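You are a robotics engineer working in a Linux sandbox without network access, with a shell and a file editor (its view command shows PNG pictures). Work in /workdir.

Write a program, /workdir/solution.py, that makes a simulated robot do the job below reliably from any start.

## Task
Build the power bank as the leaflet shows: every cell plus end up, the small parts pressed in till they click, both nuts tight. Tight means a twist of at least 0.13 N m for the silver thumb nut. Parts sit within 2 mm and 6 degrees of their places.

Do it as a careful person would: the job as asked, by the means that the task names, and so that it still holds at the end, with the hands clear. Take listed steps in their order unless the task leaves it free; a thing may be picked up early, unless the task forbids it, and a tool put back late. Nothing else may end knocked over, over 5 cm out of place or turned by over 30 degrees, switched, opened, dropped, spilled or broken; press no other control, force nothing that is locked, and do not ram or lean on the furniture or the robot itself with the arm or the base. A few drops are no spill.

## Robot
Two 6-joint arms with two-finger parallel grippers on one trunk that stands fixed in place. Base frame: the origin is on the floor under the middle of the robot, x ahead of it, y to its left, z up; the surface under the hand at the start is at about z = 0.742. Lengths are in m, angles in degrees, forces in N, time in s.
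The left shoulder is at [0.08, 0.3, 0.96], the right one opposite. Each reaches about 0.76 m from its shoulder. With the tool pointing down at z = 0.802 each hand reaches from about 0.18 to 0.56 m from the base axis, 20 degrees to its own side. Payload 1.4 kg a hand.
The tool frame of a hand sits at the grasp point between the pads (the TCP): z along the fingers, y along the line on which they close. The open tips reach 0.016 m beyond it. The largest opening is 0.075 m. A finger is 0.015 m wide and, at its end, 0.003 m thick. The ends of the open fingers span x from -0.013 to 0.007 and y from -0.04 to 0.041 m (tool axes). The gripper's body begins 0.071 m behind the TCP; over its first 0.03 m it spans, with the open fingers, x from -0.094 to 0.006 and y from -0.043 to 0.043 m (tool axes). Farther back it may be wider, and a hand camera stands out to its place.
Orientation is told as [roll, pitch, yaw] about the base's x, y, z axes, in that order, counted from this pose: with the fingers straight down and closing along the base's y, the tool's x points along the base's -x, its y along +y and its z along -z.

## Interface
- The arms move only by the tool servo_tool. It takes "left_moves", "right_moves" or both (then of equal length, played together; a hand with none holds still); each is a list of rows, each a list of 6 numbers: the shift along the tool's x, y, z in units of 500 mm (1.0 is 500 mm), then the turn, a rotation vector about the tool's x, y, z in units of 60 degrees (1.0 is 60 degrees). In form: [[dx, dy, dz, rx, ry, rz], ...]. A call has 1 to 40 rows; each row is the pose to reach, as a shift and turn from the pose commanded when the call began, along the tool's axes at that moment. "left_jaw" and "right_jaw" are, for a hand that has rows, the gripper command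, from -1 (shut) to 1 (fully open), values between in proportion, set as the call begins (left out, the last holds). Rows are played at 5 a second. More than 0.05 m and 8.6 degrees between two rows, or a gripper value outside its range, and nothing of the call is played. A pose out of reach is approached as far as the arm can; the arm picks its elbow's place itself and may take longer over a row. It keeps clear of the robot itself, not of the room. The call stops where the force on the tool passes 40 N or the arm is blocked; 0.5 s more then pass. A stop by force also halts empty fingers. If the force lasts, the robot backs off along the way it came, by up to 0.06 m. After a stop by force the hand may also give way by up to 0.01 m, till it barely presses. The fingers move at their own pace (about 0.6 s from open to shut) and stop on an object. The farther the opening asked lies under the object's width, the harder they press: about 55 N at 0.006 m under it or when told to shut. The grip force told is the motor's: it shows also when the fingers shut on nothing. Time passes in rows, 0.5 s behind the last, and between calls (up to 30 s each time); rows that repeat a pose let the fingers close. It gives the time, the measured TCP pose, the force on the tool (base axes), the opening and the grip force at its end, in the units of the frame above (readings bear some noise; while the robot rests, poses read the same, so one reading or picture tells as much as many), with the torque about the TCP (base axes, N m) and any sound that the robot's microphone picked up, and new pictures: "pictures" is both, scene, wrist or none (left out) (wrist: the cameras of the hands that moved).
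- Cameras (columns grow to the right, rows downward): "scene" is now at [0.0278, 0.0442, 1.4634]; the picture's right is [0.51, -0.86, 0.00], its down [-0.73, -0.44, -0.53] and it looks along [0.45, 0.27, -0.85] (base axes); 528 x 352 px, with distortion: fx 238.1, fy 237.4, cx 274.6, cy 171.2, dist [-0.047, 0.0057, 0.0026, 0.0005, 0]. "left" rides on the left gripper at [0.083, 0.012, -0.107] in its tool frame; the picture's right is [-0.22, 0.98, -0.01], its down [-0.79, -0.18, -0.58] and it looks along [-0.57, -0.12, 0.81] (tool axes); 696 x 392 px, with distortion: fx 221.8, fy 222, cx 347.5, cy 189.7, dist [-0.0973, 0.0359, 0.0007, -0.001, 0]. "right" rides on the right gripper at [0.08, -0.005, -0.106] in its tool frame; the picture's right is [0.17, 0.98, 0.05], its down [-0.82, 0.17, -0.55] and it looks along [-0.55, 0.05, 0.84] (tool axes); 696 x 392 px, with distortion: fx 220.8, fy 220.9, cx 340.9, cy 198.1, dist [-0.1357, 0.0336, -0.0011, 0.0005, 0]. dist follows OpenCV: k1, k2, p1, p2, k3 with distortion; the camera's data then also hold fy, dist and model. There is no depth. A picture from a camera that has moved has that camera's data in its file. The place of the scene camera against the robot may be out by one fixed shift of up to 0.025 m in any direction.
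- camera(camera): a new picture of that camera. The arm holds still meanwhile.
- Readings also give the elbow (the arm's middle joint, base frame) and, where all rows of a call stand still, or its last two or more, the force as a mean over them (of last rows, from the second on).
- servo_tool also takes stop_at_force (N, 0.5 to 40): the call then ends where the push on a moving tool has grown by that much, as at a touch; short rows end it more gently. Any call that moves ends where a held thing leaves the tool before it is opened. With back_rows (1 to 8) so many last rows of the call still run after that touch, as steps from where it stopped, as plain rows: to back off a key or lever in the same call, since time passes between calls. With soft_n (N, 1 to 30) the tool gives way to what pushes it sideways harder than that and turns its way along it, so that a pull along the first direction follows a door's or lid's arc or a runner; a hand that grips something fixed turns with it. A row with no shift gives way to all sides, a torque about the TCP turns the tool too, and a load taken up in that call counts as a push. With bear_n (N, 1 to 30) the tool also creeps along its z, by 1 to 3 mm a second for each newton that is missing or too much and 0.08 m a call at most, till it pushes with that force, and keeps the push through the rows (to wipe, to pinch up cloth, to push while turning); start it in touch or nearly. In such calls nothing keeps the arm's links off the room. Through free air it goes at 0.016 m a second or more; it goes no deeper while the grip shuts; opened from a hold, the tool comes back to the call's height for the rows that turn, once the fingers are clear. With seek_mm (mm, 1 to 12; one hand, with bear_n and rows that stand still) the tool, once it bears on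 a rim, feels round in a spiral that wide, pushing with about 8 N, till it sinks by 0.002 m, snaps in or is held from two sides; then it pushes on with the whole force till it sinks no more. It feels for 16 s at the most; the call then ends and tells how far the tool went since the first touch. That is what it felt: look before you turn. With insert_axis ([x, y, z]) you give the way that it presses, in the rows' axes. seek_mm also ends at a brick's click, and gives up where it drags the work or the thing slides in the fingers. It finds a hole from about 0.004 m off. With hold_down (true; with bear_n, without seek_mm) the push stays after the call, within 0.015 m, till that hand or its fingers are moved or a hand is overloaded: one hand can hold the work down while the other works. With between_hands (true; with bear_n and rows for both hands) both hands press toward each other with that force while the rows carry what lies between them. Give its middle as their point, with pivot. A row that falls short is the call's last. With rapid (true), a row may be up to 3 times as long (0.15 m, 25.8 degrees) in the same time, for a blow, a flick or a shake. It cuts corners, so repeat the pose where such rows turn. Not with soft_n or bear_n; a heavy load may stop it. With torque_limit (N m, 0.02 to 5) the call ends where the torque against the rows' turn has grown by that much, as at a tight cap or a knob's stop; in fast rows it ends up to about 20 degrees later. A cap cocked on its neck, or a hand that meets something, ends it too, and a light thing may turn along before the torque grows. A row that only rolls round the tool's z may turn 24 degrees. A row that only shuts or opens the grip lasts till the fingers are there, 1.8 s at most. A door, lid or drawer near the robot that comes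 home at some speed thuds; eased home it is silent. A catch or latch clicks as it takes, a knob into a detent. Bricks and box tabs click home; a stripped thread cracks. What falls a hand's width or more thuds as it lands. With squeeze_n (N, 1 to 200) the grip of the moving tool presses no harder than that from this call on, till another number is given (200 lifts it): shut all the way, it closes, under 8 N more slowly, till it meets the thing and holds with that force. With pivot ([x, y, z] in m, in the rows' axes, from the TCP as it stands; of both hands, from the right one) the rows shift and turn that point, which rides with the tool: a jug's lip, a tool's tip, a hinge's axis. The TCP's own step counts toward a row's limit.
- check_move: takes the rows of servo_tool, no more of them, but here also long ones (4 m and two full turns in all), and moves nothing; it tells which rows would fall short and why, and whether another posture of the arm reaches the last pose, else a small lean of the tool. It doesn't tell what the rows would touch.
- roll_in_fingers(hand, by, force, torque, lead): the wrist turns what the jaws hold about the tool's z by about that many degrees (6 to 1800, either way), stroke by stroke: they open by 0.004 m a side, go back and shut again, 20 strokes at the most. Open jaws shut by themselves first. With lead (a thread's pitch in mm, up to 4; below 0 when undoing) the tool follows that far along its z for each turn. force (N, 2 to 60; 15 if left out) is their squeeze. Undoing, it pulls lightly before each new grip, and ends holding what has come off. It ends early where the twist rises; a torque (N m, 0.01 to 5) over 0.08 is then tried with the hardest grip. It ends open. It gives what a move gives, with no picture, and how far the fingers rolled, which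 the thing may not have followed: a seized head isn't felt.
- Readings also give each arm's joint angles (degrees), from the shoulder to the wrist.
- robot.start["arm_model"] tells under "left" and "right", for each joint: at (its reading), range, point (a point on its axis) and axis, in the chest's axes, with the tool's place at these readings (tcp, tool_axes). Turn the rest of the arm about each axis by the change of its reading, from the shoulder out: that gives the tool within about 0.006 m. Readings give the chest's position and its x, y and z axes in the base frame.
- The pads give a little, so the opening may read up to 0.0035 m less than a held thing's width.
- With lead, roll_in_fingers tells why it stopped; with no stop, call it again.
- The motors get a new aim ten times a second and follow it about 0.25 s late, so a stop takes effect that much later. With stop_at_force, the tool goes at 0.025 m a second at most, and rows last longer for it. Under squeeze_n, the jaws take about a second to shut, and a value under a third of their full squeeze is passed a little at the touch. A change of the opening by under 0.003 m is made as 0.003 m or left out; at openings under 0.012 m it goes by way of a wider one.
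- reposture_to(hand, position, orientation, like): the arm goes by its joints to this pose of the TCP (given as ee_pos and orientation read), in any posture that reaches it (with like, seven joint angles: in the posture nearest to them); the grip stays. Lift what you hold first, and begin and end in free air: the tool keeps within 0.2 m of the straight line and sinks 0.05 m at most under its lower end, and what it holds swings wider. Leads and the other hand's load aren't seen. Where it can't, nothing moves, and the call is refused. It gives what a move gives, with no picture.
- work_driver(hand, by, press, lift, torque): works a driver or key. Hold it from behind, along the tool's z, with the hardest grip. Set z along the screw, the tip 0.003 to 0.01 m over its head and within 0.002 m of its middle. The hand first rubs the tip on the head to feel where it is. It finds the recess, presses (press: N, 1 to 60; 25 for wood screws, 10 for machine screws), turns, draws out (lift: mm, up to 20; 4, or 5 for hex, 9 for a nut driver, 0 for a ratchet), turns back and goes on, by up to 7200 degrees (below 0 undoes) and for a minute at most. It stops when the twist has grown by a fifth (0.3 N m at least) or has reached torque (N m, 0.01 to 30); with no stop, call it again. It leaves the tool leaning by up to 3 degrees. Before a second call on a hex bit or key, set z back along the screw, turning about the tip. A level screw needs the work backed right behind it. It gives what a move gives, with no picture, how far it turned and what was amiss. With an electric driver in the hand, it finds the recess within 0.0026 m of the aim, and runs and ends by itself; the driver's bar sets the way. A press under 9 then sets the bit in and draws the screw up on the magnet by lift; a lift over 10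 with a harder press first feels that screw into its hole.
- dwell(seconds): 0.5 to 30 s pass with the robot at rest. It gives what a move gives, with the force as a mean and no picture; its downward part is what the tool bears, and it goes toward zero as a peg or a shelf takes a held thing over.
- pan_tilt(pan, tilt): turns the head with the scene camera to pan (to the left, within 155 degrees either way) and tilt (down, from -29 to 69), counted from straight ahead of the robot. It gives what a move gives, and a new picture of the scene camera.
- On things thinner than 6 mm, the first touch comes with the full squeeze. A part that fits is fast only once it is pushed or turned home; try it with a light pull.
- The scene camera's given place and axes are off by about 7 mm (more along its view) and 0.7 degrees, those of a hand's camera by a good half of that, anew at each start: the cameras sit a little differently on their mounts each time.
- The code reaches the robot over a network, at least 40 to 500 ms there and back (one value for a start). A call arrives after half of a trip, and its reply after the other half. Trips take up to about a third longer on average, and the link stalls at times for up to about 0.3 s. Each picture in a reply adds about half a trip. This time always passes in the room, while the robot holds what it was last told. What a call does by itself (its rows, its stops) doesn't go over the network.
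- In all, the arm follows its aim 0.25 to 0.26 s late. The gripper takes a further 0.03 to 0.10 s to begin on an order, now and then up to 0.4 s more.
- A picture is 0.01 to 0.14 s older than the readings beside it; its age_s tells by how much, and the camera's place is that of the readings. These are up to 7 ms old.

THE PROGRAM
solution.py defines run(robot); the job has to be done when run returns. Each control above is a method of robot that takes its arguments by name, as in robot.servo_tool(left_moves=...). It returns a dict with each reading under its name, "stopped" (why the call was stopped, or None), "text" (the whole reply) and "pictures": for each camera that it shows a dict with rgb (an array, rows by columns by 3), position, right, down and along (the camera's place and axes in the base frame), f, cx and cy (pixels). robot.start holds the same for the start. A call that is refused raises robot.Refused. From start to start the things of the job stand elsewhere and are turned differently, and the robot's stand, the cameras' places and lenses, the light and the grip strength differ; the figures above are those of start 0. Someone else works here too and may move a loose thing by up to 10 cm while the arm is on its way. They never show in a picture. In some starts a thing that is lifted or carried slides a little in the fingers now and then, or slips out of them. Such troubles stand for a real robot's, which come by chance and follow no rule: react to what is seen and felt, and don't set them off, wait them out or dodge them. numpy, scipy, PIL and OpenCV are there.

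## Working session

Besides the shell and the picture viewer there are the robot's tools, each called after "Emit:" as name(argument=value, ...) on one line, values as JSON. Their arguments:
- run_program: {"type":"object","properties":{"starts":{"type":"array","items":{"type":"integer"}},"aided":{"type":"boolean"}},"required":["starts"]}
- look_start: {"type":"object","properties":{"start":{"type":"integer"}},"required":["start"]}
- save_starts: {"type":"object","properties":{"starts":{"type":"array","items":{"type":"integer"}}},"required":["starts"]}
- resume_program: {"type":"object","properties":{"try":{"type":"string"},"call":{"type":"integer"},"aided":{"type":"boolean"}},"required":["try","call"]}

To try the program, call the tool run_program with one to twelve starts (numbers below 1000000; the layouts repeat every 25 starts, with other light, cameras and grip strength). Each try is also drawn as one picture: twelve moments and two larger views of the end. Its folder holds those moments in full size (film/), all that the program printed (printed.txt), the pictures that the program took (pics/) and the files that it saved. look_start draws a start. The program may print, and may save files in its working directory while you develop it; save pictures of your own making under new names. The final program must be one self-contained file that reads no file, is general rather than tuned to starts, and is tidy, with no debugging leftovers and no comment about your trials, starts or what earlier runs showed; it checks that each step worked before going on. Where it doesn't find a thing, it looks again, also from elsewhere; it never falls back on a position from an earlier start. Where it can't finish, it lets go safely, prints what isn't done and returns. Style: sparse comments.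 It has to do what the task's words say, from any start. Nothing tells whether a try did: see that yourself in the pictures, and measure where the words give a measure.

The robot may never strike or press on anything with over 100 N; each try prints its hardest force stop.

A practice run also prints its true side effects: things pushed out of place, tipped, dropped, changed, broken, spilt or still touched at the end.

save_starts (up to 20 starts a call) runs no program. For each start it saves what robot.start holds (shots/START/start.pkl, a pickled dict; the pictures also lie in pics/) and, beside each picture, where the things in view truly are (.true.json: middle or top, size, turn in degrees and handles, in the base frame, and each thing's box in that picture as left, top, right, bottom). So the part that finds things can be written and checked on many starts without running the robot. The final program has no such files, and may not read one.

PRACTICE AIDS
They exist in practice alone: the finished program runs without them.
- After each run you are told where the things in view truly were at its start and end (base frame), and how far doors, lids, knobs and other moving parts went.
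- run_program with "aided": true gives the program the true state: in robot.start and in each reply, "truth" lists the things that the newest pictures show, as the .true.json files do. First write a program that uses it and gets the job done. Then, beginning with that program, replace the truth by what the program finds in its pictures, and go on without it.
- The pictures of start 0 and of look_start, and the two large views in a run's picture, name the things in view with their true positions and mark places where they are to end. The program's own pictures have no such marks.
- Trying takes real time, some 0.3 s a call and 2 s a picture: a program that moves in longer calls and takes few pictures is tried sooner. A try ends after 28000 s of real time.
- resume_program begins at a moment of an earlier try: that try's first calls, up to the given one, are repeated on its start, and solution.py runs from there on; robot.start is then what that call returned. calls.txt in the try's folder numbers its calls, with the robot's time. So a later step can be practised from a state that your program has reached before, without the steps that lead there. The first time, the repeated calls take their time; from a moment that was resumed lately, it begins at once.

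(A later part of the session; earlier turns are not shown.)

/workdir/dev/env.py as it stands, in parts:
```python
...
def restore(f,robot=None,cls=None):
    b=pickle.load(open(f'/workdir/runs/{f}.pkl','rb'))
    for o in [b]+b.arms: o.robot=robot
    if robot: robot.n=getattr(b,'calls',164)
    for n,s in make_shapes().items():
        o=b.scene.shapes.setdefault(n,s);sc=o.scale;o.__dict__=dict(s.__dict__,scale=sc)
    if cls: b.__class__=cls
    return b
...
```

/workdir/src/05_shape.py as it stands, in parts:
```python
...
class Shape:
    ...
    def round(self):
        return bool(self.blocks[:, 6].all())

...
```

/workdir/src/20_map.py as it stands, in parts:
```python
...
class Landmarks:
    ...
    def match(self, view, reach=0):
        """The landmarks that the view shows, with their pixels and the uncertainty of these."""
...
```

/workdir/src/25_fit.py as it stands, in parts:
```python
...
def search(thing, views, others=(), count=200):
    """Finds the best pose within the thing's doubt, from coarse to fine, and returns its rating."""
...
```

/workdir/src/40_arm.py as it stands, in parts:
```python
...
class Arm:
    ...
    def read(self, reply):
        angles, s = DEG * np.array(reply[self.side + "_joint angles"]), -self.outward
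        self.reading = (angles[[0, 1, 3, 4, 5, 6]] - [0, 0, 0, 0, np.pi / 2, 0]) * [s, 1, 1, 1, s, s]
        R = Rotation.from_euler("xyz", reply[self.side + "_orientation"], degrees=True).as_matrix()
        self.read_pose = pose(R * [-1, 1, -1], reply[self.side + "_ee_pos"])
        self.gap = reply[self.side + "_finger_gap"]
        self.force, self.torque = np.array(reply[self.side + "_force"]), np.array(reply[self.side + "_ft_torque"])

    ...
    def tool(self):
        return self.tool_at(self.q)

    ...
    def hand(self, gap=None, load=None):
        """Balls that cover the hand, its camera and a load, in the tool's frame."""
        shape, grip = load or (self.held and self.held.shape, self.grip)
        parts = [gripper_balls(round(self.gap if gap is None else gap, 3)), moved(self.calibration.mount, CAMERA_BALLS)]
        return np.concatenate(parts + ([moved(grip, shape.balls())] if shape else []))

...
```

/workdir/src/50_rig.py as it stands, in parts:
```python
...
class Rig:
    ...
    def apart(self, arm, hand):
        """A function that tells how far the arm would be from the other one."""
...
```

```bash
cd /workdir && cat src/10_view.py src/20_map.py
```

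```text
# ---------------------------------------------------------------- pictures

class Lens:
    def __init__(self, picture):
        self.f = np.array([picture["f"], picture.get("fy", picture["f"])])
        self.centre = np.array([picture["cx"], picture["cy"]])
        self.dist = [float(k) for k in picture.get("dist", np.zeros(5))]
        self.size = np.array(picture["rgb"].shape[1::-1])
        self.radii = np.linspace(1e-6, 4, 2000)
        self.bent = np.maximum.accumulate(self.radii * self.radial(self.radii ** 2))

    def limit(self):
        return min(self.radii[self.bent.argmax()], 3) ** 2

    def radial(self, rr):
        k1, k2, _, _, k3 = self.dist
        return 1 + rr * (k1 + rr * (k2 + rr * k3))

    def project(self, points):
        depth = np.maximum(points[..., 2], 1e-4)
        x, y = points[..., 0] / depth, points[..., 1] / depth
        rr = np.minimum(x * x + y * y, self.limit)
        gain, (p1, p2) = self.radial(rr), self.dist[2:4]
        gain = gain + np.clip(2 * (p1 * y + p2 * x), -0.1, 0.1)
        uv = np.stack([x * gain + p2 * rr, y * gain + p1 * rr], -1) * self.f + self.centre
        return np.clip(uv, -9000, 9000)

    def rays(self, uv):
        aim = (uv - self.centre) / self.f
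        for _ in range(4):
            r = norm(aim)[..., None] + 1e-9
            rays = np.concatenate([aim * np.interp(r, self.bent, self.radii) / r, np.ones_like(r)], -1)
            aim = aim + (uv - self.project(rays)) / self.f
        return rays


def camera_pose(picture):
    R = np.array([picture["right"], picture["down"], picture["along"]], float).T
    return pose(Rotation.from_matrix(R).as_matrix(), picture["position"])


def sample(image, uv, mode=cv2.INTER_LINEAR):
    flat = np.asarray(uv, np.float32).reshape(-1, 2)
    grid = np.zeros((len(flat) // 1024 + 1, 1024, 2), np.float32)
    grid.reshape(-1, 2)[:len(flat)] = flat
    values = cv2.remap(image, grid, None, mode, borderMode=cv2.BORDER_REPLICATE)
    return values.reshape((-1,) + image.shape[2:])[:len(flat)].reshape(uv.shape[:-1] + image.shape[2:])


# Ranges of hue, saturation and lightness, with the table as the measure of grey.
COLOURS = {"pink": (-25, 28, 0.22, 0.85, 0.3, 2), "green": (145, 197, 0.2, 0.8, 0.25, 2),
           "teal": (195, 235, 0.3, 2, 0.05, 0.7), "mat": (200, 250, 0.3, 2, 0.5, 2), "blue": (205, 265, 0.3, 2, 0.15, 1),
           "yellow": (68, 100, 0.5, 4, 0.5, 3), "red": (10, 50, 0.62, 4, 0.25, 3), "wood": (40, 78, 0.25, 0.9, 0.35, 1.4),
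           "black": (-90, 270, 0, 0.35, 0, 0.6), "dim": (-90, 270, 0, 0.35, 0, 1), "white": (-90, 270, 0, 0.25, 0.75, 9),
           "table": (-90, 270, 0, 0.18, 0.55, 1.6)}


class View:
    def __init__(self, picture, calibration=None, q=None, gap=0.0):
        self.rgb = np.ascontiguousarray(picture["rgb"], np.uint8)
        self.lens, self.calibration, self.q, self.gap = Lens(picture), calibration, q, gap
        self.T = calibration.camera(q)[0] if calibration else camera_pose(picture)
        self.hands = np.zeros((0, len(FACES), 4))
        self.mask_hand(9)

    @property
    def eye(self):
        return self.T[:3, 3]

    @property
    def tool(self):
        return self.T @ inv(self.calibration.mount)

    def mask_hand(self, margin=0):
        """Keeps for each pixel its distance from the own hand and from the picture's border."""
        free = np.zeros(self.rgb.shape[:2], np.uint8)
        free[1:-1, 1:-1] = 1
        for hull in hand_hulls(self.gap) if self.calibration else []:
            dense = (hull[:, None, None] + hull[:, None] + hull).reshape(-1, 3) / 3
            outline = cv2.convexHull(self.project(apply(self.tool, dense)).round().astype(np.int32))
            cv2.fillConvexPoly(free, outline, 0)
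            cv2.polylines(free, [outline], True, 0, 2 * margin + 1)
        self.free = np.minimum(cv2.distanceTransform(free, cv2.DIST_L2, 3), 255).astype(np.uint8)

    def project(self, points):
        return self.lens.project((points - self.eye) @ self.T[:3, :3])

    def rays(self, uv):
        return self.lens.rays(np.asarray(uv, float)) @ self.T[:3, :3].T

    def on_level(self, uv, z):
        rays = self.rays(uv)
        return self.eye + rays * ((z - self.eye[2]) / np.minimum(rays[..., 2], -1e-3))[..., None]

    def room(self, uv):
        return sample(self.free, uv, cv2.INTER_NEAREST)

    def grey(self, blur=0.6):
        return cv2.GaussianBlur(cv2.cvtColor(self.rgb, cv2.COLOR_RGB2GRAY).astype(np.float32), (0, 0), blur)

    def slopes(self, points, steps):
        """How far the pixels of the points move for each of the given small steps."""
        points = points[..., None, :]
        return self.project(points + steps / 2) - self.project(points - steps / 2)

    @property
    @functools.lru_cache(12)
    def tone(self):
        return cv2.GaussianBlur(self.rgb / self.calibration.white.astype("f"), (0, 0), 0.5)

    def colours(self):
        red, green, blue = np.log(self.tone + 0.06).transpose(2, 0, 1)
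        saturation, hue = cv2.cartToPolar(red - green, (red + green) / 2 - blue, angleInDegrees=True)
        values = np.dstack([(hue + 90) % 360 - 90, saturation, self.tone.max(2)])
        masks = {name: cv2.inRange(values, np.float32(span[::2]), np.float32(span[1::2])) > 0
                 for name, span in COLOURS.items()}
        masks["white"] &= cv2.morphologyEx(green, cv2.MORPH_TOPHAT, np.ones((45, 45))) > 0.12
        masks["dim"] &= cv2.morphologyEx(green, cv2.MORPH_BLACKHAT, np.ones((15, 15))) > 0.25
        return sum(mask.astype(np.uint16) << k for k, mask in enumerate(masks.values()))

    def shows(self, colour, uv):
        return sample(self.colours, uv, cv2.INTER_NEAREST) >> list(COLOURS).index(colour) & 1

    def edge_field(self, blur):
        """Nearness to edges, as vectors of twice their angle."""
        return self.blurred_edges(2 ** int(np.clip(np.round(np.log2(blur + 0.1)), 0, 3)))

    @functools.lru_cache(20)
    def blurred_edges(self, blur):
        if blur > 1:
            return cv2.GaussianBlur(self.blurred_edges(1), (0, 0), (blur ** 2 - 1) ** 0.5) * blur ** 0.85
        dx, dy = (cv2.Scharr(self.tone, cv2.CV_32F, a, 1 - a, scale=1 / 32) for a in (1, 0))
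        field = np.dstack([cv2.transform(a, np.ones((1, 3))) for a in (dx * dx - dy * dy, 2 * dx * dy)])
        power, angle = cv2.cartToPolar(field[..., 0], field[..., 1])
        contrast = np.sqrt(power) / (cv2.transform(self.tone, np.ones((1, 3)) / 3) + 0.25)
        ridge = cv2.Canny(*(a.astype(np.int16) for a in cv2.polarToCart(5000 * np.sqrt(power), angle / 2)), 1, 1, L2gradient=True)
        field *= ((ridge > 0) * (self.free > 1) * np.clip((contrast - 0.03) / 0.08, 0, 1) / (power + 1e-9))[..., None]
        return cv2.GaussianBlur(field, (0, 0), 1) * 2.5


def balance_white(views, level):
    grid = np.array(list(itertools.product(np.arange(0.3, 0.65, 0.01), np.arange(-0.4, 0.55, 0.01), [level])))
    for calibration in {view.calibration for view in views}:
        pixels = [(view, view.project(grid)) for view in views if view.calibration is calibration]
        colours = np.concatenate([sample(view.rgb, uv[view.room(uv) > 0]) for view, uv in pixels]) + 1.0
        grey = norm(unit(colours) - np.median(unit(colours), axis=0)) < 0.04
        calibration.white = np.median(colours[grey], axis=0)


# ---------------------------------------------------------------- landmarks

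PATCH = np.array([(u, v) for v in range(-5, 6) for u in range(-5, 6) if u * u + v * v <= 29], np.float32)


def standardise(values):
    values = values - values.mean(-1, keepdims=True)
    return values / (np.sqrt(np.einsum("...k,...k", values, values))[..., None] + 1e-3)


def reprojection(T, points, rays):
    """Angular errors of sightings, and their derivatives by the camera's twist."""
    local = ((points - T[..., :3, 3])[:, None] @ T[..., :3, :3])[:, 0]
    local[:, 2] = np.maximum(local[:, 2], 0.02)
    flat = local[:, :2] / local[:, 2:]
    J = np.concatenate([np.tile(np.eye(2), (len(flat), 1, 1)), -flat[..., None]], 2) / local[:, 2:, None]
    return flat - rays[:, :2], np.concatenate([-J, J @ skew(local)], 2)


def block_rows(blocks, columns, count):
    return sparse.bsr_matrix((blocks, columns, np.arange(len(blocks) + 1)),
                             shape=(len(blocks) * blocks.shape[1], count * blocks.shape[2]))


def adjust(views, points, sightings, tolerances):
    """Bundle adjustment of the views, the points and the calibration of both arms."""
    seen_in, seen, rays = sightings
    calibrations = list(dict.fromkeys(view.calibration for view in views))
    count, f = 6 * len(views), np.array([view.lens.f[0] for view in views])[seen_in]
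    slots = {c: count + 24 * k + np.arange(24) for k, c in enumerate(calibrations)}
    for tolerance in tolerances:
        T = np.array([view.T for view in views])[seen_in]
        error, J = reprojection(T, points[seen], rays)
        pixels = norm(error) * f
        weight = (f / max(0.4, tolerance) / np.hypot(1, pixels / tolerance))[:, None]
        by_point = -J[..., :3] @ np.swapaxes(T[:, :3, :3], 1, 2) * weight[..., None]
        A, B = block_rows(J * weight[..., None], seen_in, len(views)), block_rows(by_point, seen, len(points))
        firmness = np.tile(1e3 * np.eye(3), (len(points), 1, 1))
        np.add.at(firmness, seen, np.swapaxes(by_point, 1, 2) @ by_point)
        scatter = np.linalg.inv(firmness)
        V, W, r = block_rows(scatter, np.arange(len(points)), len(points)), A.T @ B, (error * weight).ravel()
        H = np.pad((A.T @ A - W @ V @ W.T).toarray(), (0, 24 * len(slots)))
        g = np.pad(A.T @ r - W @ (V @ (B.T @ r)), (0, 24 * len(slots)))
        for k, view in enumerate(views):
            expected, G, cov = view.calibration.camera(view.q)
            at, D = np.r_[6 * k + np.arange(6), slots[view.calibration]], np.c_[np.eye(6), -G]
            H[np.ix_(at, at)] += D.T @ np.linalg.solve(cov, D)
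            g[at] += D.T @ np.linalg.solve(cov, offset(expected, view.T))
        for c, at in slots.items():
            H[at, at] += c.spread ** -2
            g[at] += (c.values - c.prior) / c.spread ** 2
        cov = np.linalg.inv(H)
        step = -cov @ g
        points = points - (V @ (B.T @ r + W.T @ step[:count])).reshape(-1, 3)
        for view, twist in zip(views, step[:count].reshape(-1, 6)):
            view.T = view.T @ nudge(twist)
        for c, at in slots.items():
            c.values, c.cov = c.values + step[at], cov[np.ix_(at, at)]
    return points, scatter, pixels


def table_features(view, level):
    """SIFT features of the view as it would look from straight above."""
    height, pitch = view.eye[2] - level, 1.4 * MM
    span = np.arange(-1.9 * height, 1.9 * height, pitch)
    grid = np.stack(np.broadcast_arrays(span, span[:, None], -height), -1) + view.eye
    uv = view.project(grid)
    usable = ((view.room(uv) > 4) & (norm(grid - view.eye) < 2.15 * height)).astype(np.uint8)
    x, y, w, h = cv2.boundingRect(usable)
    crop = np.s_[y:y + h, x:x + w]
    flat = sample(cv2.cvtColor(view.rgb, cv2.COLOR_RGB2GRAY), uv[crop], cv2.INTER_CUBIC)
    flat = cv2.convertScaleAbs(flat, alpha=140 / max(np.median(flat[usable[crop] > 0]), 20))
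    finder = cv2.SIFT_create(600, contrastThreshold=0.02, enable_precise_upscale=True)
    keys, codes = finder.detectAndCompute(flat, usable[crop])
    if len(keys) < 10:
        return None
    points = grid[y, x] + pitch * np.array([(*key.pt, 0) for key in keys])
    return points, unit(codes), np.array([key.angle for key in keys]) * DEG, view.lens.rays(view.project(points))


def rough_alignment(views):
    """Calibrates the arms from features on the table, and returns the table's height."""
    features = [table_features(view, TABLE_GUESS) for view in views]
    seen_in, rays, points = [], [], []
    for (i, a), (j, b) in itertools.combinations([item for item in enumerate(features) if item[1]], 2):
        cost = 2 - 2 * a[1] @ b[1].T
        cost[(norm(a[0][:, None] - b[0]) > 0.14) | (abs(wrap(a[2][:, None] - b[2])) > 30 * DEG)] = 2
        best, ranked = cost.argmin(1), np.partition(cost, 1, axis=1)
        mine = np.flatnonzero((cost.argmin(0)[best] == np.arange(len(best)))
                              & (ranked[:, 0] < np.minimum(0.55 * ranked[:, 1], 0.15)))
        if len(mine) < 8:
            continue
        agree = cv2.estimateAffine2D(a[0][mine, :2] / MM, b[0][best[mine], :2] / MM, ransacReprojThreshold=8)[1]
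        for k in mine[agree.ravel() > 0] if agree.sum() >= 8 else []:
            seen_in += [i, j]
            rays += [a[3][k], b[3][best[k]]]
            points.append((a[0][k] + b[0][best[k]]) / 2)
    if len(points) < 100:
        raise Trouble("the hand cameras see too little of the table")
    sightings = np.array(seen_in), np.arange(len(rays)) // 2, np.array(rays)
    points, _, pixels = adjust(views, np.array(points), sightings, (30, 15, 8, 4, 2, 1, 1, 0.5, 0.5, 0.5))
    heights = points[pixels[::2] < 0.7, 2]
    return np.percentile(heights[abs(heights - TABLE_GUESS) < 0.035], 25)


class Landmarks:
    """Small flat patches of the room, by which each new picture is placed."""

    FIELDS = "points", "axes", "patches", "origins", "scatter"

    def __init__(self):
        self.points, self.axes, self.patches = np.zeros((0, 3)), np.zeros((0, 2, 3)), np.zeros((0, 3, len(PATCH)), "f")
        self.origins, self.scatter = np.zeros((0, 3)), np.zeros((0, 3, 3))

    def keep(self, chosen):
        for name in self.FIELDS:
            setattr(self, name, getattr(self, name)[chosen])

    def extend(self, view, others, normal, depths):
        """Adds the corners of the view that other views show on one of the planes normal . x = depth."""
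        grey, free = view.grey(), (view.free > 7).astype(np.uint8)
        for u, v in view.project(self.points[self.comparable(view, 1.5, 35 * DEG)[0]]).astype(int):
            cv2.circle(free, (int(u), int(v)), 6, 0, -1)
        strength = cv2.cornerMinEigenVal(grey / np.median(grey), 5) * free
        v, u = np.nonzero((strength == cv2.dilate(strength, np.ones((7, 7)))) & (strength > 3e-4))
        uv = np.c_[u, v][np.argsort(-strength[v, u])[:250]].astype(np.float32)
        rays = view.rays(uv[:, None] + [[0, 0], [1, 0], [0, 1]])
        steep = unit(rays[:, 0]) @ normal < -0.3
        uv, rays = uv[steep], rays[steep]
        spots = view.eye + (rays / (rays @ normal)[..., None])[:, None] * (depths - view.eye @ normal)[:, None, None]
        points, axes = spots[:, :, 0], spots[:, :, 1:] - spots[:, :, :1]
        around = uv[:, None] + PATCH
        patch, votes = standardise(sample(grey, around)), np.zeros(points.shape[:2])
        for other in others:
            at = other.project(points)
            k = (other.room(at) > 6) & (norm(unit(points - view.eye) - unit(points - other.eye)) > 0.08)
            grid = at[k][:, None].astype("f") + PATCH @ other.slopes(points[k], axes[k]).astype("f")
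            likeness = np.einsum("nk,nk->n", standardise(sample(other.grey(), grid)), patch[np.nonzero(k)[0]])
            votes[k] += np.maximum(likeness - 0.75, 0)
        best = np.arange(len(uv)), votes.argmax(1)
        points, axes = points[best], axes[best]
        good = (votes[best] > 0.33) & (norm(points - view.eye) < 0.65)
        gradients = [standardise(sample(grey, around + d)) - standardise(sample(grey, around - d)) for d in np.eye(2) / 2]
        new = (points, axes, np.stack([patch] + gradients, 1), np.tile(view.eye, (len(uv), 1)),
               np.tile(np.eye(3) * MM ** 2, (len(uv), 1, 1)))
        for name, values in zip(self.FIELDS, new):
            setattr(self, name, np.concatenate([getattr(self, name), values[good]]))

    def comparable(self, view, zoom, angle):
        uv, warp = view.project(self.points), view.slopes(self.points, self.axes)
        stretch = np.linalg.svd(warp, compute_uv=False)
        turn = norm(unit(self.origins - self.points) - unit(view.eye - self.points))
        k = np.flatnonzero((view.room(uv) > 2 + 5 * stretch[:, 0]) & (stretch[:, 0] < zoom) & (stretch[:, 1] > 0.5)
                           & (turn < angle))
        return k, uv[k], warp[k], stretch[k].mean(1)

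    def match(self, view, reach=0):
        """The landmarks that the view shows, with their pixels and the uncertainty of these."""
        k, start, warp, zoom = self.comparable(view, 3.5, 65 * DEG)
        blurs = view.grey(), view.grey(1.3), view.grey(2.2)
        stack, level = np.concatenate(blurs), np.digitize(zoom, (1.4, 2.2))[:, None] * [0, len(view.rgb)]
        grid, (patch, gradients) = PATCH @ warp.astype("f"), np.split(self.patches[k], [1], axis=1)

        def seen(at):
            return standardise(sample(stack, (at + level).astype("f")[:, None] + grid))

        shifts = 2.0 * np.array(list(itertools.product(range(-reach, reach + 1), repeat=2)))
        uv = start + shifts[np.argmax([(seen(start + d) * patch[:, 0]).sum(1) for d in shifts], axis=0)]
        softness = np.linalg.inv(gradients @ np.swapaxes(gradients, 1, 2) + 1e-4 * np.eye(2))
        for _ in range(7):
            step = (patch - seen(uv)[:, None]) @ np.swapaxes(gradients, 1, 2) @ softness
            uv = uv + (np.clip(step, -1, 1) @ warp)[:, 0]
        likeness = (seen(uv) * patch[:, 0]).sum(1)
        good = (likeness > 0.92) & (norm(uv - start) < 3 + 2 * reach)
        cov = np.swapaxes(warp, 1, 2) @ softness @ warp * (0.1 * (1.01 - likeness))[:, None, None] + 0.02 * np.eye(2)
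        return k[good], uv[good], cov[good]

    def refine(self, views):
        found = [self.match(view) for view in views]
        seen_in = np.concatenate([np.full(len(k), i) for i, (k, _, _) in enumerate(found)])
        seen = np.concatenate([k for k, _, _ in found])
        rays = np.concatenate([view.lens.rays(uv) for view, (_, uv, _) in zip(views, found)])
        self.points, self.scatter, pixels = adjust(views, self.points, (seen_in, seen, rays), (1, 0.5, 0.3, 0.3))
        close, total = (np.bincount(seen, w, len(self.points)) for w in (pixels < 0.5, None))
        self.keep((close >= 3) & (close >= 0.7 * total))
        trace("refine", len(self.points), len(seen), np.percentile(pixels, [50, 90]), np.bincount(seen_in).min())

    def place(self, view):
        """Sets the view's pose, and lets its arm's calibration learn from it."""
        c = view.calibration
        expected, G, play = c.camera(view.q)
        prior = np.linalg.inv(play + G @ c.cov @ G.T)
        view.T = expected
        for reach, tolerances in ((2, (12, 6, 3, 2)), (0, (2, 1.5, 1.5))):
            k, uv, cov = self.match(view, reach)
            points = self.points[k]
            J = np.swapaxes(view.slopes(points, MM * view.T[:3, :3].T), 1, 2) / MM
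            by_point = J @ view.T[:3, :3].T
            whiten = np.linalg.inv(np.linalg.cholesky(cov + by_point @ self.scatter[k] @ np.swapaxes(by_point, 1, 2)))
            J = whiten @ np.concatenate([-J, J @ skew(apply(inv(view.T), points))], 2)
            for tolerance in tolerances:
                error = (whiten @ (view.project(points) - uv)[..., None])[..., 0]
                weight = 1 / (1 + (norm(error) / tolerance) ** 2)
                A = (J * weight[:, None, None]).reshape(-1, 6)
                pull = A.T @ (error * weight[:, None]).ravel() + prior @ offset(expected, view.T)
                view.cov = np.linalg.inv(A.T @ A + prior)
                view.T = view.T @ nudge(-view.cov @ pull)
        view.support = weight.sum()
        if norm(view.q - c.last_lesson) > 8 * DEG:
            gain = c.cov @ G.T @ prior
            c.values = c.values + gain @ offset(expected, view.T)
            c.cov, c.last_lesson = c.cov - gain @ (G @ c.cov - view.cov @ gain.T), view.q
```

```bash
cd /workdir && cat src/25_fit.py src/30_scene.py
```

```text
# ---------------------------------------------------------------- fitting shapes to pictures

def nudges(twists):
    return pose(Rotation.from_rotvec(twists[:, 3:]).as_matrix(), twists[:, :3])


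def blockers(view, thing, others):
    """The solids of all that may stand between the camera and the thing."""
    sight, planes = thing.middle - view.eye, [view.hands]
    for other in others:
        along = np.clip((other.middle - view.eye) @ sight / (sight @ sight), 0, 1)
        if other is not thing and norm(view.eye + along * sight - other.middle) < other.radius + along * thing.radius:
            planes.append(other.shape.planes(other.T) - [0, 0, 0, 0.3 * MM])
    return np.concatenate(planes)


def outline(view, thing, others):
    """The edge points that the view should show, in the thing's frame, with their directions and weights."""
    edges, eye = thing.shape.edges, apply(inv(thing.T), view.eye)
    far_side = np.cross(edges[:, 3:6], eye - edges[:, :3] * thing.shape.scale)[:, 2] > 0
    edges = edges[(edges[:, 7] > 0) | (edges[:, 7] < 0) & far_side]
    points, tangents = edges[:, :3] * thing.shape.scale, edges[:, 3:6]
    points = points + edges[:, 6:7] * thing.shape.scale * unit(np.cross(tangents, eye - points))
    world = apply(thing.T, points)
    k = np.flatnonzero((view.room(view.project(world)) > 2) & (abs((unit(eye - points) * tangents).sum(1)) < 0.97))
    planes = np.r_[thing.shape.planes(thing.T) - [0, 0, 0, 0.3 * MM], blockers(view, thing, others)]
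    k = k[~hidden(view.eye, world[k], planes)]
    return points[k], tangents[k], abs(edges[k, 7])


def across(view, T, points, tangents):
    uv = view.project(apply(T, points))
    along = unit(view.project(apply(T, points + 0.2 * MM * tangents)) - uv)
    return uv, along[..., ::-1] * [1, -1]


def edge_offsets(view, T, points, tangents, reach):
    """For each edge point: its pixel, the normal there, and how far along it the picture's edge lies."""
    uv, normals = across(view, T, points, tangents)
    along, steps = normals[:, ::-1] * [1, -1], np.arange(-reach - 1, reach + 1.1, 0.5)
    taps = uv[:, None, None] + steps[:, None, None] * normals[:, None, None] + [[-1], [0], [1]] * along[:, None, None]
    colours = sample(view.tone, taps, cv2.INTER_CUBIC)
    profile = colours.mean(2)
    slope = norm(profile[:, 2:] - profile[:, :-2])
    before, peak, after, steps = slope[:, :-2], slope[:, 1:-1], slope[:, 2:], steps[2:-2]
    contrast = peak / (profile[:, 2:-2].mean(2) + 0.25)
    valid = (peak > before) & (peak >= after) & (contrast > 0.03)
    valid &= peak > 0.7 * norm(colours[:, 2:-2, 2] - colours[:, 2:-2, 0])
    # A picture's edge belongs to the nearest of the shape's edges.
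    apart = points - points[:, None]
    lengthwise = (apart * tangents[:, None]).sum(-1)
    gaps = uv @ normals.T - (uv * normals).sum(1)
    beside = ((abs(uv @ along.T - (uv * along).sum(1)) < 2.5).T & (abs(normals @ normals.T) > 0.9)
              & (norm(apart) ** 2 - lengthwise ** 2 > (0.9 * MM) ** 2))
    left, right = (np.where(beside & (side * gaps.T > 0), side * gaps.T, 99).min(1, initial=99) for side in (-1, 1))
    merit = valid * contrast / (contrast + 0.1) * np.exp(-(steps / reach) ** 2)
    merit *= (steps > -left[:, None] / 2) & (steps < right[:, None] / 2)
    k = np.arange(len(uv)), merit.argmax(1)
    found = steps[k[1]] + 0.25 * (after[k] - before[k]) / np.maximum(2 * peak[k] - after[k] - before[k], 1e-6)
    sureness = (merit[k] > 0) * contrast[k] / (contrast[k] + 0.06)
    return uv, normals, np.where(merit[k] > 0, found, 0), sureness, np.clip(np.minimum(left, right) / 2 - 0.8, 0.05, 1)


def fit(things, views, others=(), reaches=(3, 2, 1.5), loose_views=False, rescale=False):
    """Moves the things, and the views if they are loose, within their doubt till the edges agree."""
    bodies = list(things) + (list(views) if loose_views else [])
    starts, size = [body.T for body in bodies], 6 * len(bodies)
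    prior = linalg.block_diag(*[np.linalg.inv(body.cov) for body in bodies], 1e3 if rescale else 1e14)
    for reach in reaches:
        groups = []
        for thing, view in itertools.product(things, views):
            points, tangents, weights = outline(view, thing, {*others, *things})
            if len(points) > 3:
                uv, normals, found, sureness, plain = edge_offsets(view, thing.T, points, tangents, reach)
                groups.append((thing, view, points / thing.shape.scale, uv + normals * found[:, None], normals,
                               weights * plain, sureness))
        for _ in range(3):
            H = prior.copy()
            g = prior @ np.r_[np.concatenate([offset(start, body.T) for start, body in zip(starts, bodies)]), 0]
            tally = {thing: np.array([0, 1e-9]) for thing in things}
            for thing, view, points, goals, normals, weights, sureness in groups:
                world = apply(thing.T, points * thing.shape.scale)
                error = ((view.project(world) - goals) * normals).sum(1)
                pull = (view.slopes(world, MM * np.eye(3)) @ normals[..., None])[..., 0] / MM
                J = np.zeros((len(error), size + 1))
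                J[:, -1] = (pull * (world - thing.T[:3, 3])).sum(1)
                for body, sign in ((thing, 1), (view, -1))[:1 + loose_views]:
                    own, k = sign * pull @ body.T[:3, :3], 6 * bodies.index(body)
                    J[:, k:k + 6] = np.c_[own, np.cross(apply(inv(body.T), world), own)]
                w = weights * sureness / (1 + (3 * error / reach) ** 2)
                w /= 0.25 ** 2 * (1 + w.sum() / 40)
                H, g = H + (J.T * w) @ J, g + (J.T * w) @ error
                tally[thing] += (weights * (sureness > 0) * (abs(error) < 0.8)).sum(), weights.sum()
            step = -np.linalg.solve(H, g)
            for body, twist in zip(bodies, step[:size].reshape(-1, 6)):
                body.T = body.T @ nudge(twist)
            for shape in {thing.shape for thing in things} if rescale else ():
                shape.scale *= 1 + step[-1]
    for k, thing in enumerate(things):
        thing.agreement, thing.seen = tally[thing][0] / tally[thing][1], tally[thing][1]
        thing.scatter = np.sqrt(np.diag(np.linalg.inv(H))[6 * k:6 * k + 6])


def likeness(thing, views, others):
    """A function that rates poses near the thing's present one by edges and colours."""
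    sights = []
    for view in views:
        planes, spots = blockers(view, thing, others), {}
        for colour, points in thing.shape.spots_seen(thing.T, view.eye).items():
            world = apply(thing.T, points)
            shown = (view.room(view.project(world)) > 0) & ~hidden(view.eye, world, planes)
            if shown.any():
                spots[colour] = points[shown]
        points, tangents, weights = outline(view, thing, others)
        few = np.s_[::len(points) // 90 + 1]
        sights.append((view, points[few], tangents[few], weights[few], spots))

    def rate(poses, slack):
        edges, colours, counts = np.zeros(len(poses)), np.zeros(len(poses)), np.array([8.0, 1.0])
        for view, points, tangents, weights, spots in sights:
            uv, normals = across(view, poses, points, tangents)
            x, y = normals[..., 0], normals[..., 1]
            field = sample(view.edge_field(slack * view.lens.f[0] / norm(thing.middle - view.eye)), uv)
            edges += np.clip(field[..., 0] * (x * x - y * y) + field[..., 1] * 2 * x * y, 0, 1) @ weights
            counts[0] += weights.sum()
            for colour, points in spots.items():
                colours += view.shows(colour, view.project(apply(poses, points))).sum(1)
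                counts[1] += len(points)
        return edges / counts[0] * (0.25 + 0.75 * colours / counts[1])

    return rate


def search(thing, views, others=(), count=200):
    """Finds the best pose within the thing's doubt, from coarse to fine, and returns its rating."""
    rate, root = likeness(thing, views, others), np.linalg.cholesky(thing.cov)
    slack = max(norm(root[:3]).max(), 0.7 * thing.radius * norm(root[3:]).max())
    best, spread = np.zeros((1, 6)), 1.0
    while True:
        trials = np.r_[best, best[RANDOM.integers(len(best), size=count)] + spread * RANDOM.normal(size=(count, 6))]
        ratings = rate(thing.T @ nudges(trials @ root.T), 0.6 * slack * spread)
        best = trials[np.argsort(0.003 * norm(trials) ** 2 - ratings)[:count // 20]]
        spread *= 0.55
        if slack * spread < 0.3 * MM:
            break
    thing.T = thing.T @ nudge(root @ best[0])
    return rate(thing.T[None], 0)[0]


def best_views(views, thing, count):
    box = apply(thing.T, corners(*thing.shape.bounds()))
    worth = np.array([(view.room(view.project(box)) > 0).mean() ** 2 * view.lens.f[0] / norm(view.eye - thing.middle)
                      for view in views])
    ways, chosen = unit(np.array([view.eye for view in views]) - thing.middle), []
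    while len(chosen) < count and worth.max() > 0:
        chosen.append(views[worth.argmax()])
        worth = worth * np.minimum(norm(ways - ways[worth.argmax()]) / 0.6, 1) ** 0.3
    return chosen


# ---------------------------------------------------------------- finding things

def table_tilt(points):
    """The rotation that makes the flat patches near each other lie level."""
    steps = (points[:, None] - points).reshape(-1, 3)
    steps, slope = steps[(norm(steps) < 0.12) & (abs(steps[:, 2]) < 4 * MM)], np.zeros(2)
    for tolerance in np.geomspace(2 * MM, 0.4 * MM, 40):
        weighted = steps[:, :2] * np.exp(-((steps[:, 2] - steps[:, :2] @ slope) / tolerance) ** 2 / 2)[:, None]
        slope = np.linalg.solve(weighted.T @ steps[:, :2], weighted.T @ steps[:, 2])
    return Rotation.from_rotvec([-slope[1], slope[0], 0]).as_matrix()


def leaning_boards(points, level):
    """The leaflets, as solid slabs fitted to the landmarks above the table."""
    points, boards = points[points[:, 2] > level + 0.035], []
    while len(points) > 30 and len(boards) < 2:
        a, b, c = points[RANDOM.integers(len(points), size=(3, 400))]
        normals = unit(np.cross(b - a, c - a))
        near = (abs(points @ normals.T - (a * normals).sum(1)) < 3 * MM) & (abs(abs(normals[:, 2]) - 0.5) < 0.3)
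        on = near[:, near.sum(0).argmax()]
        if on.sum() < 25:
            break
        on &= norm(points - np.median(points[on], axis=0)) < 0.3
        middle = points[on].mean(0)
        normal = np.linalg.svd(points[on] - middle, full_matrices=False)[2][2]
        normal = normal * np.sign(normal[2])
        side = unit(np.cross(UP, normal))
        T = pose(np.c_[side, np.cross(normal, side), normal], middle)
        left, right = np.percentile((points[on] - middle) @ side, (0.5, 99.5)) / MM
        boards.append(Thing(Shape("leaflet").solid(-250, 0, right - left + 50, 440, ((left + right) / 2, 0)), T))
        points = points[boards[-1].shape.distance(T, points) > 0.03]
    return boards


class Mosaic:
    """How well the views agree on a colour, at each place over the table."""

    PITCH = 2.5 * MM

    def __init__(self, views, low, high):
        self.views, self.layers, self.maps = views, {}, {}
        self.grid = np.stack(np.meshgrid(*(np.arange(a, b, self.PITCH) for a, b in zip(low, high))), -1)

    def colour(self, colour, z):
        z = round(z / (4 * MM)) * 4 * MM
        if (colour, z) not in self.maps:
            coarse = self.grid[::4, ::4] + 1.5 * self.PITCH
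            points = np.dstack([coarse, np.full(coarse.shape[:2], z)])
            votes, total = 0, 4.0
            for view in self.views:
                uv, weight = (cv2.resize(a.astype("f"), None, fx=4, fy=4)[:len(self.grid), :self.grid.shape[1]]
                              for a in (view.project(points), norm(points - view.eye) ** -2))
                weight *= view.room(uv) > 0
                votes, total = votes + weight * view.shows(colour, uv), total + weight
            self.maps[colour, z] = np.pad(votes / total, 50)
        return self.maps[colour, z]

    def share(self, colour, points):
        rows, columns = self.grid.shape[:2]
        cells = (points[:, :2] / self.PITCH).round().astype(int) + 50
        return sum(self.colour(colour, z)[v:v + rows, u:u + columns] for (u, v), z in zip(cells, points[:, 2])) / len(points)

    def candidates(self, shape, rests, count):
        """The likeliest poses of the shape, which lies as in one of the rests, turned about the vertical."""
        best, which, poses = np.zeros(self.grid.shape[:2], "f"), np.zeros(self.grid.shape[:2], int), []
        for rest in rests:
            spots = shape.spots_seen(rest, rest[:3, 3] + UP)
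            box = apply(rest, corners(*shape.bounds()))
            ring = box.mean(0) + (np.ptp(box, axis=0) / 2 + [4 * MM, 4 * MM, 0]) * (compass(8).round() + UP)
            turns = 1 if shape.round and abs(rest[2, 2]) > 0.9 else 16 if norm(np.ptp(box, axis=0)) < 0.06 else 36
            for angle in np.arange(turns if spots else 0) * 2 * np.pi / turns:
                T = spin(2, angle) @ rest
                shares = [self.share(colour, apply(T, points)) + 0.1 for colour, points in spots.items()]
                score = np.prod(shares, axis=0) ** (1 / len(shares)) - 0.1
                score *= 1 - 0.8 * self.share(next(iter(spots)), ring @ rot(2, angle).T)
                which[score > best], best = len(poses), np.maximum(best, score)
                poses.append(T)
        smooth = cv2.GaussianBlur(best, (0, 0), 0.7)
        v, u = np.nonzero((smooth == cv2.dilate(smooth, np.ones((9, 9)))) & (smooth > max(0.08, 0.3 * smooth.max())))
        return [shift(*self.grid[v[k], u[k]]) @ poses[which[v[k], u[k]]] for k in np.argsort(-smooth[v, u])[:count]]


def resting(shape, R, z):
    box = corners(*shape.bounds()) @ R.T
    return pose(R, (*-box.mean(0)[:2], z - box[:, 2].min()))


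class Scene:
    """The table, the holder, the parts and what else stands about."""

    AREA = (0.2, -0.65), (0.85, 0.8)

    def __init__(self, views):
        self.views, self.shapes, self.things, self.risers = list(views), make_shapes(), [], []
        self.level, self.landmarks = rough_alignment(views), Landmarks()
        self.add_landmarks(views, UP, self.level + np.arange(-0.02, 0.036, 0.002))
        stand = about(np.array([0.5, 0, self.level]), table_tilt(self.landmarks.points))
        self.landmarks = Landmarks()
        for view in views:
            view.T, view.calibration.stand = stand @ view.T, stand
            view.mask_hand(2)
        self.add_landmarks(views, UP, self.level + np.arange(-0.02, 0.036, 0.002))
        facing = rot(2, -12 * DEG) @ rot(1, -55 * DEG) @ UP
        self.add_landmarks(views, facing, facing @ [0.75, 0, self.level] + np.arange(-0.15, 0.15, 0.003))
        self.boards = leaning_boards(self.landmarks.points, self.level)
        balance_white(views, self.level)

    def add_landmarks(self, views, normal, depths):
        for view in views:
            nearest = sorted(self.views, key=lambda other: norm(other.eye - view.eye))
            self.landmarks.extend(view, nearest[1:11], normal, depths)
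        for _ in range(2):
            self.landmarks.refine(self.views)

    def named(self, name):
        return [thing for thing in self.things if thing.shape.name == name]

    def clearance(self, balls, skip=(), table=True, room=0.03):
        if table:
            room = min((balls @ [0, 0, 1, -1]).min() - self.level, room)
        for thing in self.things + self.boards + self.risers:
            near = balls[norm(balls[:, :3] - thing.middle) - balls[:, 3] < thing.radius + room]
            if len(near) and thing not in skip:
                room = min(room, (thing.shape.distance(thing.T, near[:, :3]) - near[:, 3]).min())
        return room

    def free_spots(self, thing):
        """Places on the bare table and on the risers where the thing may be set down."""
        room = max(thing.shape.bounds()[1, :2]) * 0.8
        cells = np.argwhere(self.bare[::8, ::8] > room) * 8 * Mosaic.PITCH
        places = [(*(self.AREA[0] + cell[::-1]), self.level) for cell in cells]
        places = [p for p in places if self.clearance(np.array([[*p, 0]]) + [0, 0, 0.01, 0], [thing], False, 1) > room + 0.015]
        places += [riser.T[:3, 3] for riser in self.risers if min(riser.radius / thing.radius, 1) > 0.3
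                   and self.clearance(moved(riser.T, np.zeros((1, 4))), [thing, riser], False, 1) > 0.02]
        return pose(p=np.reshape(places, (-1, 3)))

    def map_table(self, mosaic):
        bare = (mosaic.share("table", np.array([[0, 0, self.level]])) > 0.6).astype(np.uint8)
        cells = [(apply(thing.T, corners(*thing.shape.bounds()))[:, :2] - self.AREA[0]) / mosaic.PITCH for thing in self.things]
        known = cv2.fillConvexPoly(0 * bare, cv2.convexHull(np.concatenate(cells).astype(np.int32)), 1)
        known = cv2.distanceTransform(1 - known, cv2.DIST_L2, 3) * mosaic.PITCH < 0.07
        self.bare = cv2.distanceTransform(bare * known, cv2.DIST_L2, 3) * mosaic.PITCH
        self.risers = [Thing(Shape("riser").solid(-9, 0, *1.15 * thing.shape.bounds()[1, :2] / MM), thing.T)
                       for thing in self.things if thing.T[2, 3] > self.level + 7 * MM and not thing.shape.round
                       and thing is not self.holder]

    def is_free(self, thing):
        room = min(np.subtract(*thing.shape.bounds()[::-1])) / 2 - 3 * MM
        return all(other.shape.distance(other.T, thing.middle) > room and norm(other.middle - thing.middle) > 8 * MM
                   for other in self.things + self.boards)

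    def find(self, mosaic, name, count, rests, height):
        found = []
        for T in mosaic.candidates(self.shapes[name], rests, 40):
            thing = Thing(self.shapes[name], T)
            views = best_views(mosaic.views, thing, 7)
            if views and self.is_free(thing) and len(found) < count + 5:
                search(thing.doubt(3, height, 1 if thing.radius > 0.02 else 6, 7), views, self.things)
                fit([thing.doubt(3, 3, 4, 4)], views, self.things)
                thing.rating = likeness(thing, views, self.things)(thing.T[None], 0)[0]
                found.append(thing)
        trace(name, [round(float(t.rating), 2) for t in found])
        for thing in sorted(found, key=lambda thing: -thing.rating):
            if count and thing.rating > 0.35 and self.is_free(thing):
                self.things.append(thing)
                count -= 1

    def find_holder(self, mosaic):
        shape, best = self.shapes["holder"], (0.35, None, None)
        rests = [shift(z=self.level + z) for z in np.arange(-12, 12, 4) * MM]
        for T, scale in itertools.product(mosaic.candidates(shape, rests, 2), (0.95 * MM, MM, 1.05 * MM)):
            shape.scale, thing = scale, Thing(shape, T)
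            views = best_views(mosaic.views, thing, 6)
            best = max(best, (search(thing.doubt(3, 4, 0.3, 4), views), thing, scale), key=lambda item: item[0])
        trace("holder", best)
        if best[1] is None:
            raise Trouble("the cell holder is not to be seen")
        _, self.holder, shape.scale = best
        self.things.append(self.holder)
        self.measure([self.holder])

    def measure(self, things):
        fit([thing.doubt(3, 3, 0.2, 3) for thing in things], best_views(self.views, self.holder, 14), self.things,
            (3, 2, 2, 1.5), rescale=True)
        for shape in self.shapes.values():
            shape.scale = self.holder.shape.scale
        self.level = self.holder.T[2, 3] - 8 * self.holder.shape.scale

    def find_parts(self, mosaic):
        lifts = {"contact plate": 11.5, "top plate": 11.5, "charge board": 11.5, "lamp chip": 11.5, "sleeve": 0, "rack": 0}
        for name, count in {"rack": 1, **PARTS}.items():
            rest = resting(self.shapes[name], np.eye(3), self.level + lifts.get(name, 2.5) * MM)
            self.find(mosaic, name, count - len(self.named(name)), [rest], 2.5)
```

```bash
cd /workdir && python - <<'E'
import glob,json,re,collections
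C=collections.Counter();ex={}
for f in sorted(glob.glob('runs/0[1-3]*/log.jsonl')):
    for l in open(f):
        d=json.loads(l)
        if d['call']=='servo_tool':
            t=d['text'].split('\ntime:')[0];k=re.sub(r'-?\d+\.?\d*','#',t)[:330];C[k]+=1;ex.setdefault(k,(f.split('/')[1],d['n']))
for k,c in C.most_common(): print(c,ex[k],k.replace('\n','|'))
E
```

```text
1609 ('010_start0', 1) time: #|left_ee_pos: [#, #, #]|left_orientation: [#, #, #]|left_force: [#, #, #]|left_ft_torque: [#, #, #]|left_finger_gap: #|left_gripper_force: #|left_joint angles: [#, #, #, #, #, #, #]|left_elbow: [#, #, #]|right_ee_pos: [#, #, #]|right_orientation: [#, #, #]|right_force: [#, #, #]|right_ft_torque: [#, #, #]|right_finger_gap
480 ('012_start2', 139) time: #|left_ee_pos: [#, #, #]|left_orientation: [#, #, #]|left_force: [#, #, #]|left_mean force: [#, #, #]|left_ft_torque: [#, #, #]|left_finger_gap: #|left_gripper_force: #|left_joint angles: [#, #, #, #, #, #, #]|left_elbow: [#, #, #]|right_ee_pos: [#, #, #]|right_orientation: [#, #, #]|right_force: [#, #, #]|right_mean force
```

```bash
cd /workdir && python - <<'E'
import glob,json,re,collections
C=collections.Counter();ex={}
for f in sorted(glob.glob('runs/0*/log.jsonl')):
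    for l in open(f):
        d=json.loads(l)
        if d.get('call') not in('start','camera') and 'text' in d:
            t='|'.join(x for x in d['text'].split('\n') if not re.match(r'(time|left_\w[\w ]*|right_\w[\w ]*|chest \w+|head pan, tilt): [\[\d]',x));k=re.sub(r'-?\d+\.?\d*','#',t)[:260];C[k]+=1;ex.setdefault(k,[]).append((f.split('/')[1][:3],d.get('n')))
for k,c in C.most_common(): print(c,ex[k][-3:],k.replace('\n','|'))
E
```

```text
1872 [('032', 552), ('032', 563), ('032', 567)] right joints allow a turn about the tool's z of: [#, #]
886 [('032', 582), ('032', 583), ('032', 584)] left joints allow a turn about the tool's z of: [#, #]
60 [('013', 66), ('013', 68), ('013', 70)] 
10 [('027', 699), ('027', 701), ('027', 702)] right hand out of reach, approached as far as the arm can: row # (row #: joint # at its end (# is at the shoulder); short by # m and # degrees)|right joints allow a turn about the tool's z of: [#, #]
6 [('027', 689), ('027', 691), ('027', 693)] right hand out of reach, approached as far as the arm can: row # (row #: the arm would meet the robot's body; short by # m and # degrees)|right joints allow a turn about the tool's z of: [#, #]
4 [('027', 556), ('027', 574), ('027', 575)] right hand out of reach, approached as far as the arm can: row # (row #: the arm would meet the other arm; short by # m and # degrees)|right joints allow a turn about the tool's z of: [#, #]
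3 [('028', 451), ('028', 463), ('028', 475)] right joints allow a turn about the tool's z of: [#, #]|the right tool went since the first touch: [#, #, #]
2 [('010', 4), ('010', 24)] left joints allow a turn about the tool's z of: [#, #]|the left forearm leant on something, up to # N
2 [('027', 662), ('027', 666)] right hand out of reach, approached as far as the arm can: row # (row #: the arm is stretched; short by # m and # degrees)|right joints allow a turn about the tool's z of: [#, #]
2 [('031', 516), ('032', 547)] right joints allow a turn about the tool's z of: [#, #]|heard: snap
1 [('027', 705)] right hand out of reach, approached as far as the arm can: row # (row #: joint # at its end (# is at the shoulder); short by # m and # degrees)|right joints allow a turn about the tool's z of: [#, #]|the right forearm leant on something, up to # N|stops so far
1 [('032', 585)] left joints allow a turn about the tool's z of: [#, #]|stops so far: #|stopped in row # (left hand): the arm was blocked; the commanded pose is now the measured one
```

```bash
cd /workdir && python - <<'E'
import sys;sys.path.insert(0,'dev')
from env import *
import json,re
b=restore('032_start8/lamp',None,Builder)
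L=[json.loads(l) for l in open('runs/027_start8/log.jsonl')]
for i,d in enumerate(L):
    if d['call']=='servo_tool' and 550<=d['n']<=580:
        for a in b.arms: a.read(d);a.residual=np.eye(4)
        a=b.arms[1];m=re.search(r'row \d+ \(.*\)',d['text'])
        print(d['n'],[k for k in d['kw'] if 'moves' in k],len(d['kw'].get('right_moves',[])),round(b.apart(a,a.hand())(a.q)/MM),b.arms[0].tool[:3,3]/MM,a.tool[:3,3]/MM,m and m.group(0))
E
```

```text
551 ['right_moves'] 1 58 [576.19 -31.28 925.14] [ 476.52 -141.74  870.27] None
552 ['right_moves'] 40 42 [576.19 -31.28 925.14] [ 431.74 -178.32  886.85] None
553 ['right_moves'] 27 21 [576.36 -31.05 925.11] [ 480.49 -137.72  867.27] None
554 ['right_moves'] 20 24 [576.54 -30.83 925.08] [ 477.24 -139.1   853.31] row 4 (row 4: the arm would meet the other arm; short by 0.004 m and 2.0 degrees)
556 ['right_moves'] 6 24 [576.54 -30.83 925.08] [ 476.81 -139.32  852.87] row 3 (row 3: the arm would meet the other arm; short by 0.004 m and 1.0 degrees)
557 ['right_moves'] 6 25 [576.68 -30.57 924.01] [ 474.3  -139.04  846.41] None
558 ['right_moves'] 6 24 [576.68 -30.57 924.01] [ 471.8  -139.99  844.43] None
559 ['right_moves'] 6 23 [576.68 -30.57 924.01] [ 472.11 -138.13  843.35] None
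560 ['right_moves'] 6 23 [576.68 -30.57 924.01] [ 469.72 -139.35  841.04] None
561 ['right_moves'] 6 21 [577.57 -29.85 924.73] [ 468.56 -140.54  835.52] None
562 ['right_moves'] 8 26 [577.26 -29.66 924.02] [ 474.24 -139.28  847.59] None
563 ['right_moves'] 3 27 [577.57 -29.85 924.73] [ 472.83 -139.61  875.53] None
566 ['right_moves'] 40 174 [577.57 -29.85 924.73] [ 330.22 -210.53  857.11] None
567 ['right_moves'] 21 248 [577.57 -29.85 924.73] [ 263.15 -233.18  783.51] None
569 ['right_moves'] 22 254 [577.57 -29.85 924.73] [ 261.5  -231.63  759.98] None
571 ['right_moves'] 9 253 [577.57 -29.85 924.73] [ 261.82 -231.42  760.19] None
572 ['right_moves'] 2 253 [577.57 -29.85 924.73] [ 261.78 -231.48  760.19] None
574 ['right_moves'] 40 27 [577.57 -29.85 924.73] [ 455.93 -162.25  890.71] row 40 (row 40: the arm would meet the other arm; short by 0.006 m and 0.0 degrees)
575 ['right_moves'] 4 27 [577.57 -29.85 924.73] [ 455.84 -162.29  890.01] row 1 (row 1: the arm would meet the other arm; short by 0.01 m and 1.0 degrees)
577 ['left_moves'] 0 57 [422.26  -2.02 857.92] [ 455.84 -162.29  890.01] None
578 ['left_moves'] 0 64 [395.96 -40.49 815.25] [ 455.84 -162.29  890.01] None
```

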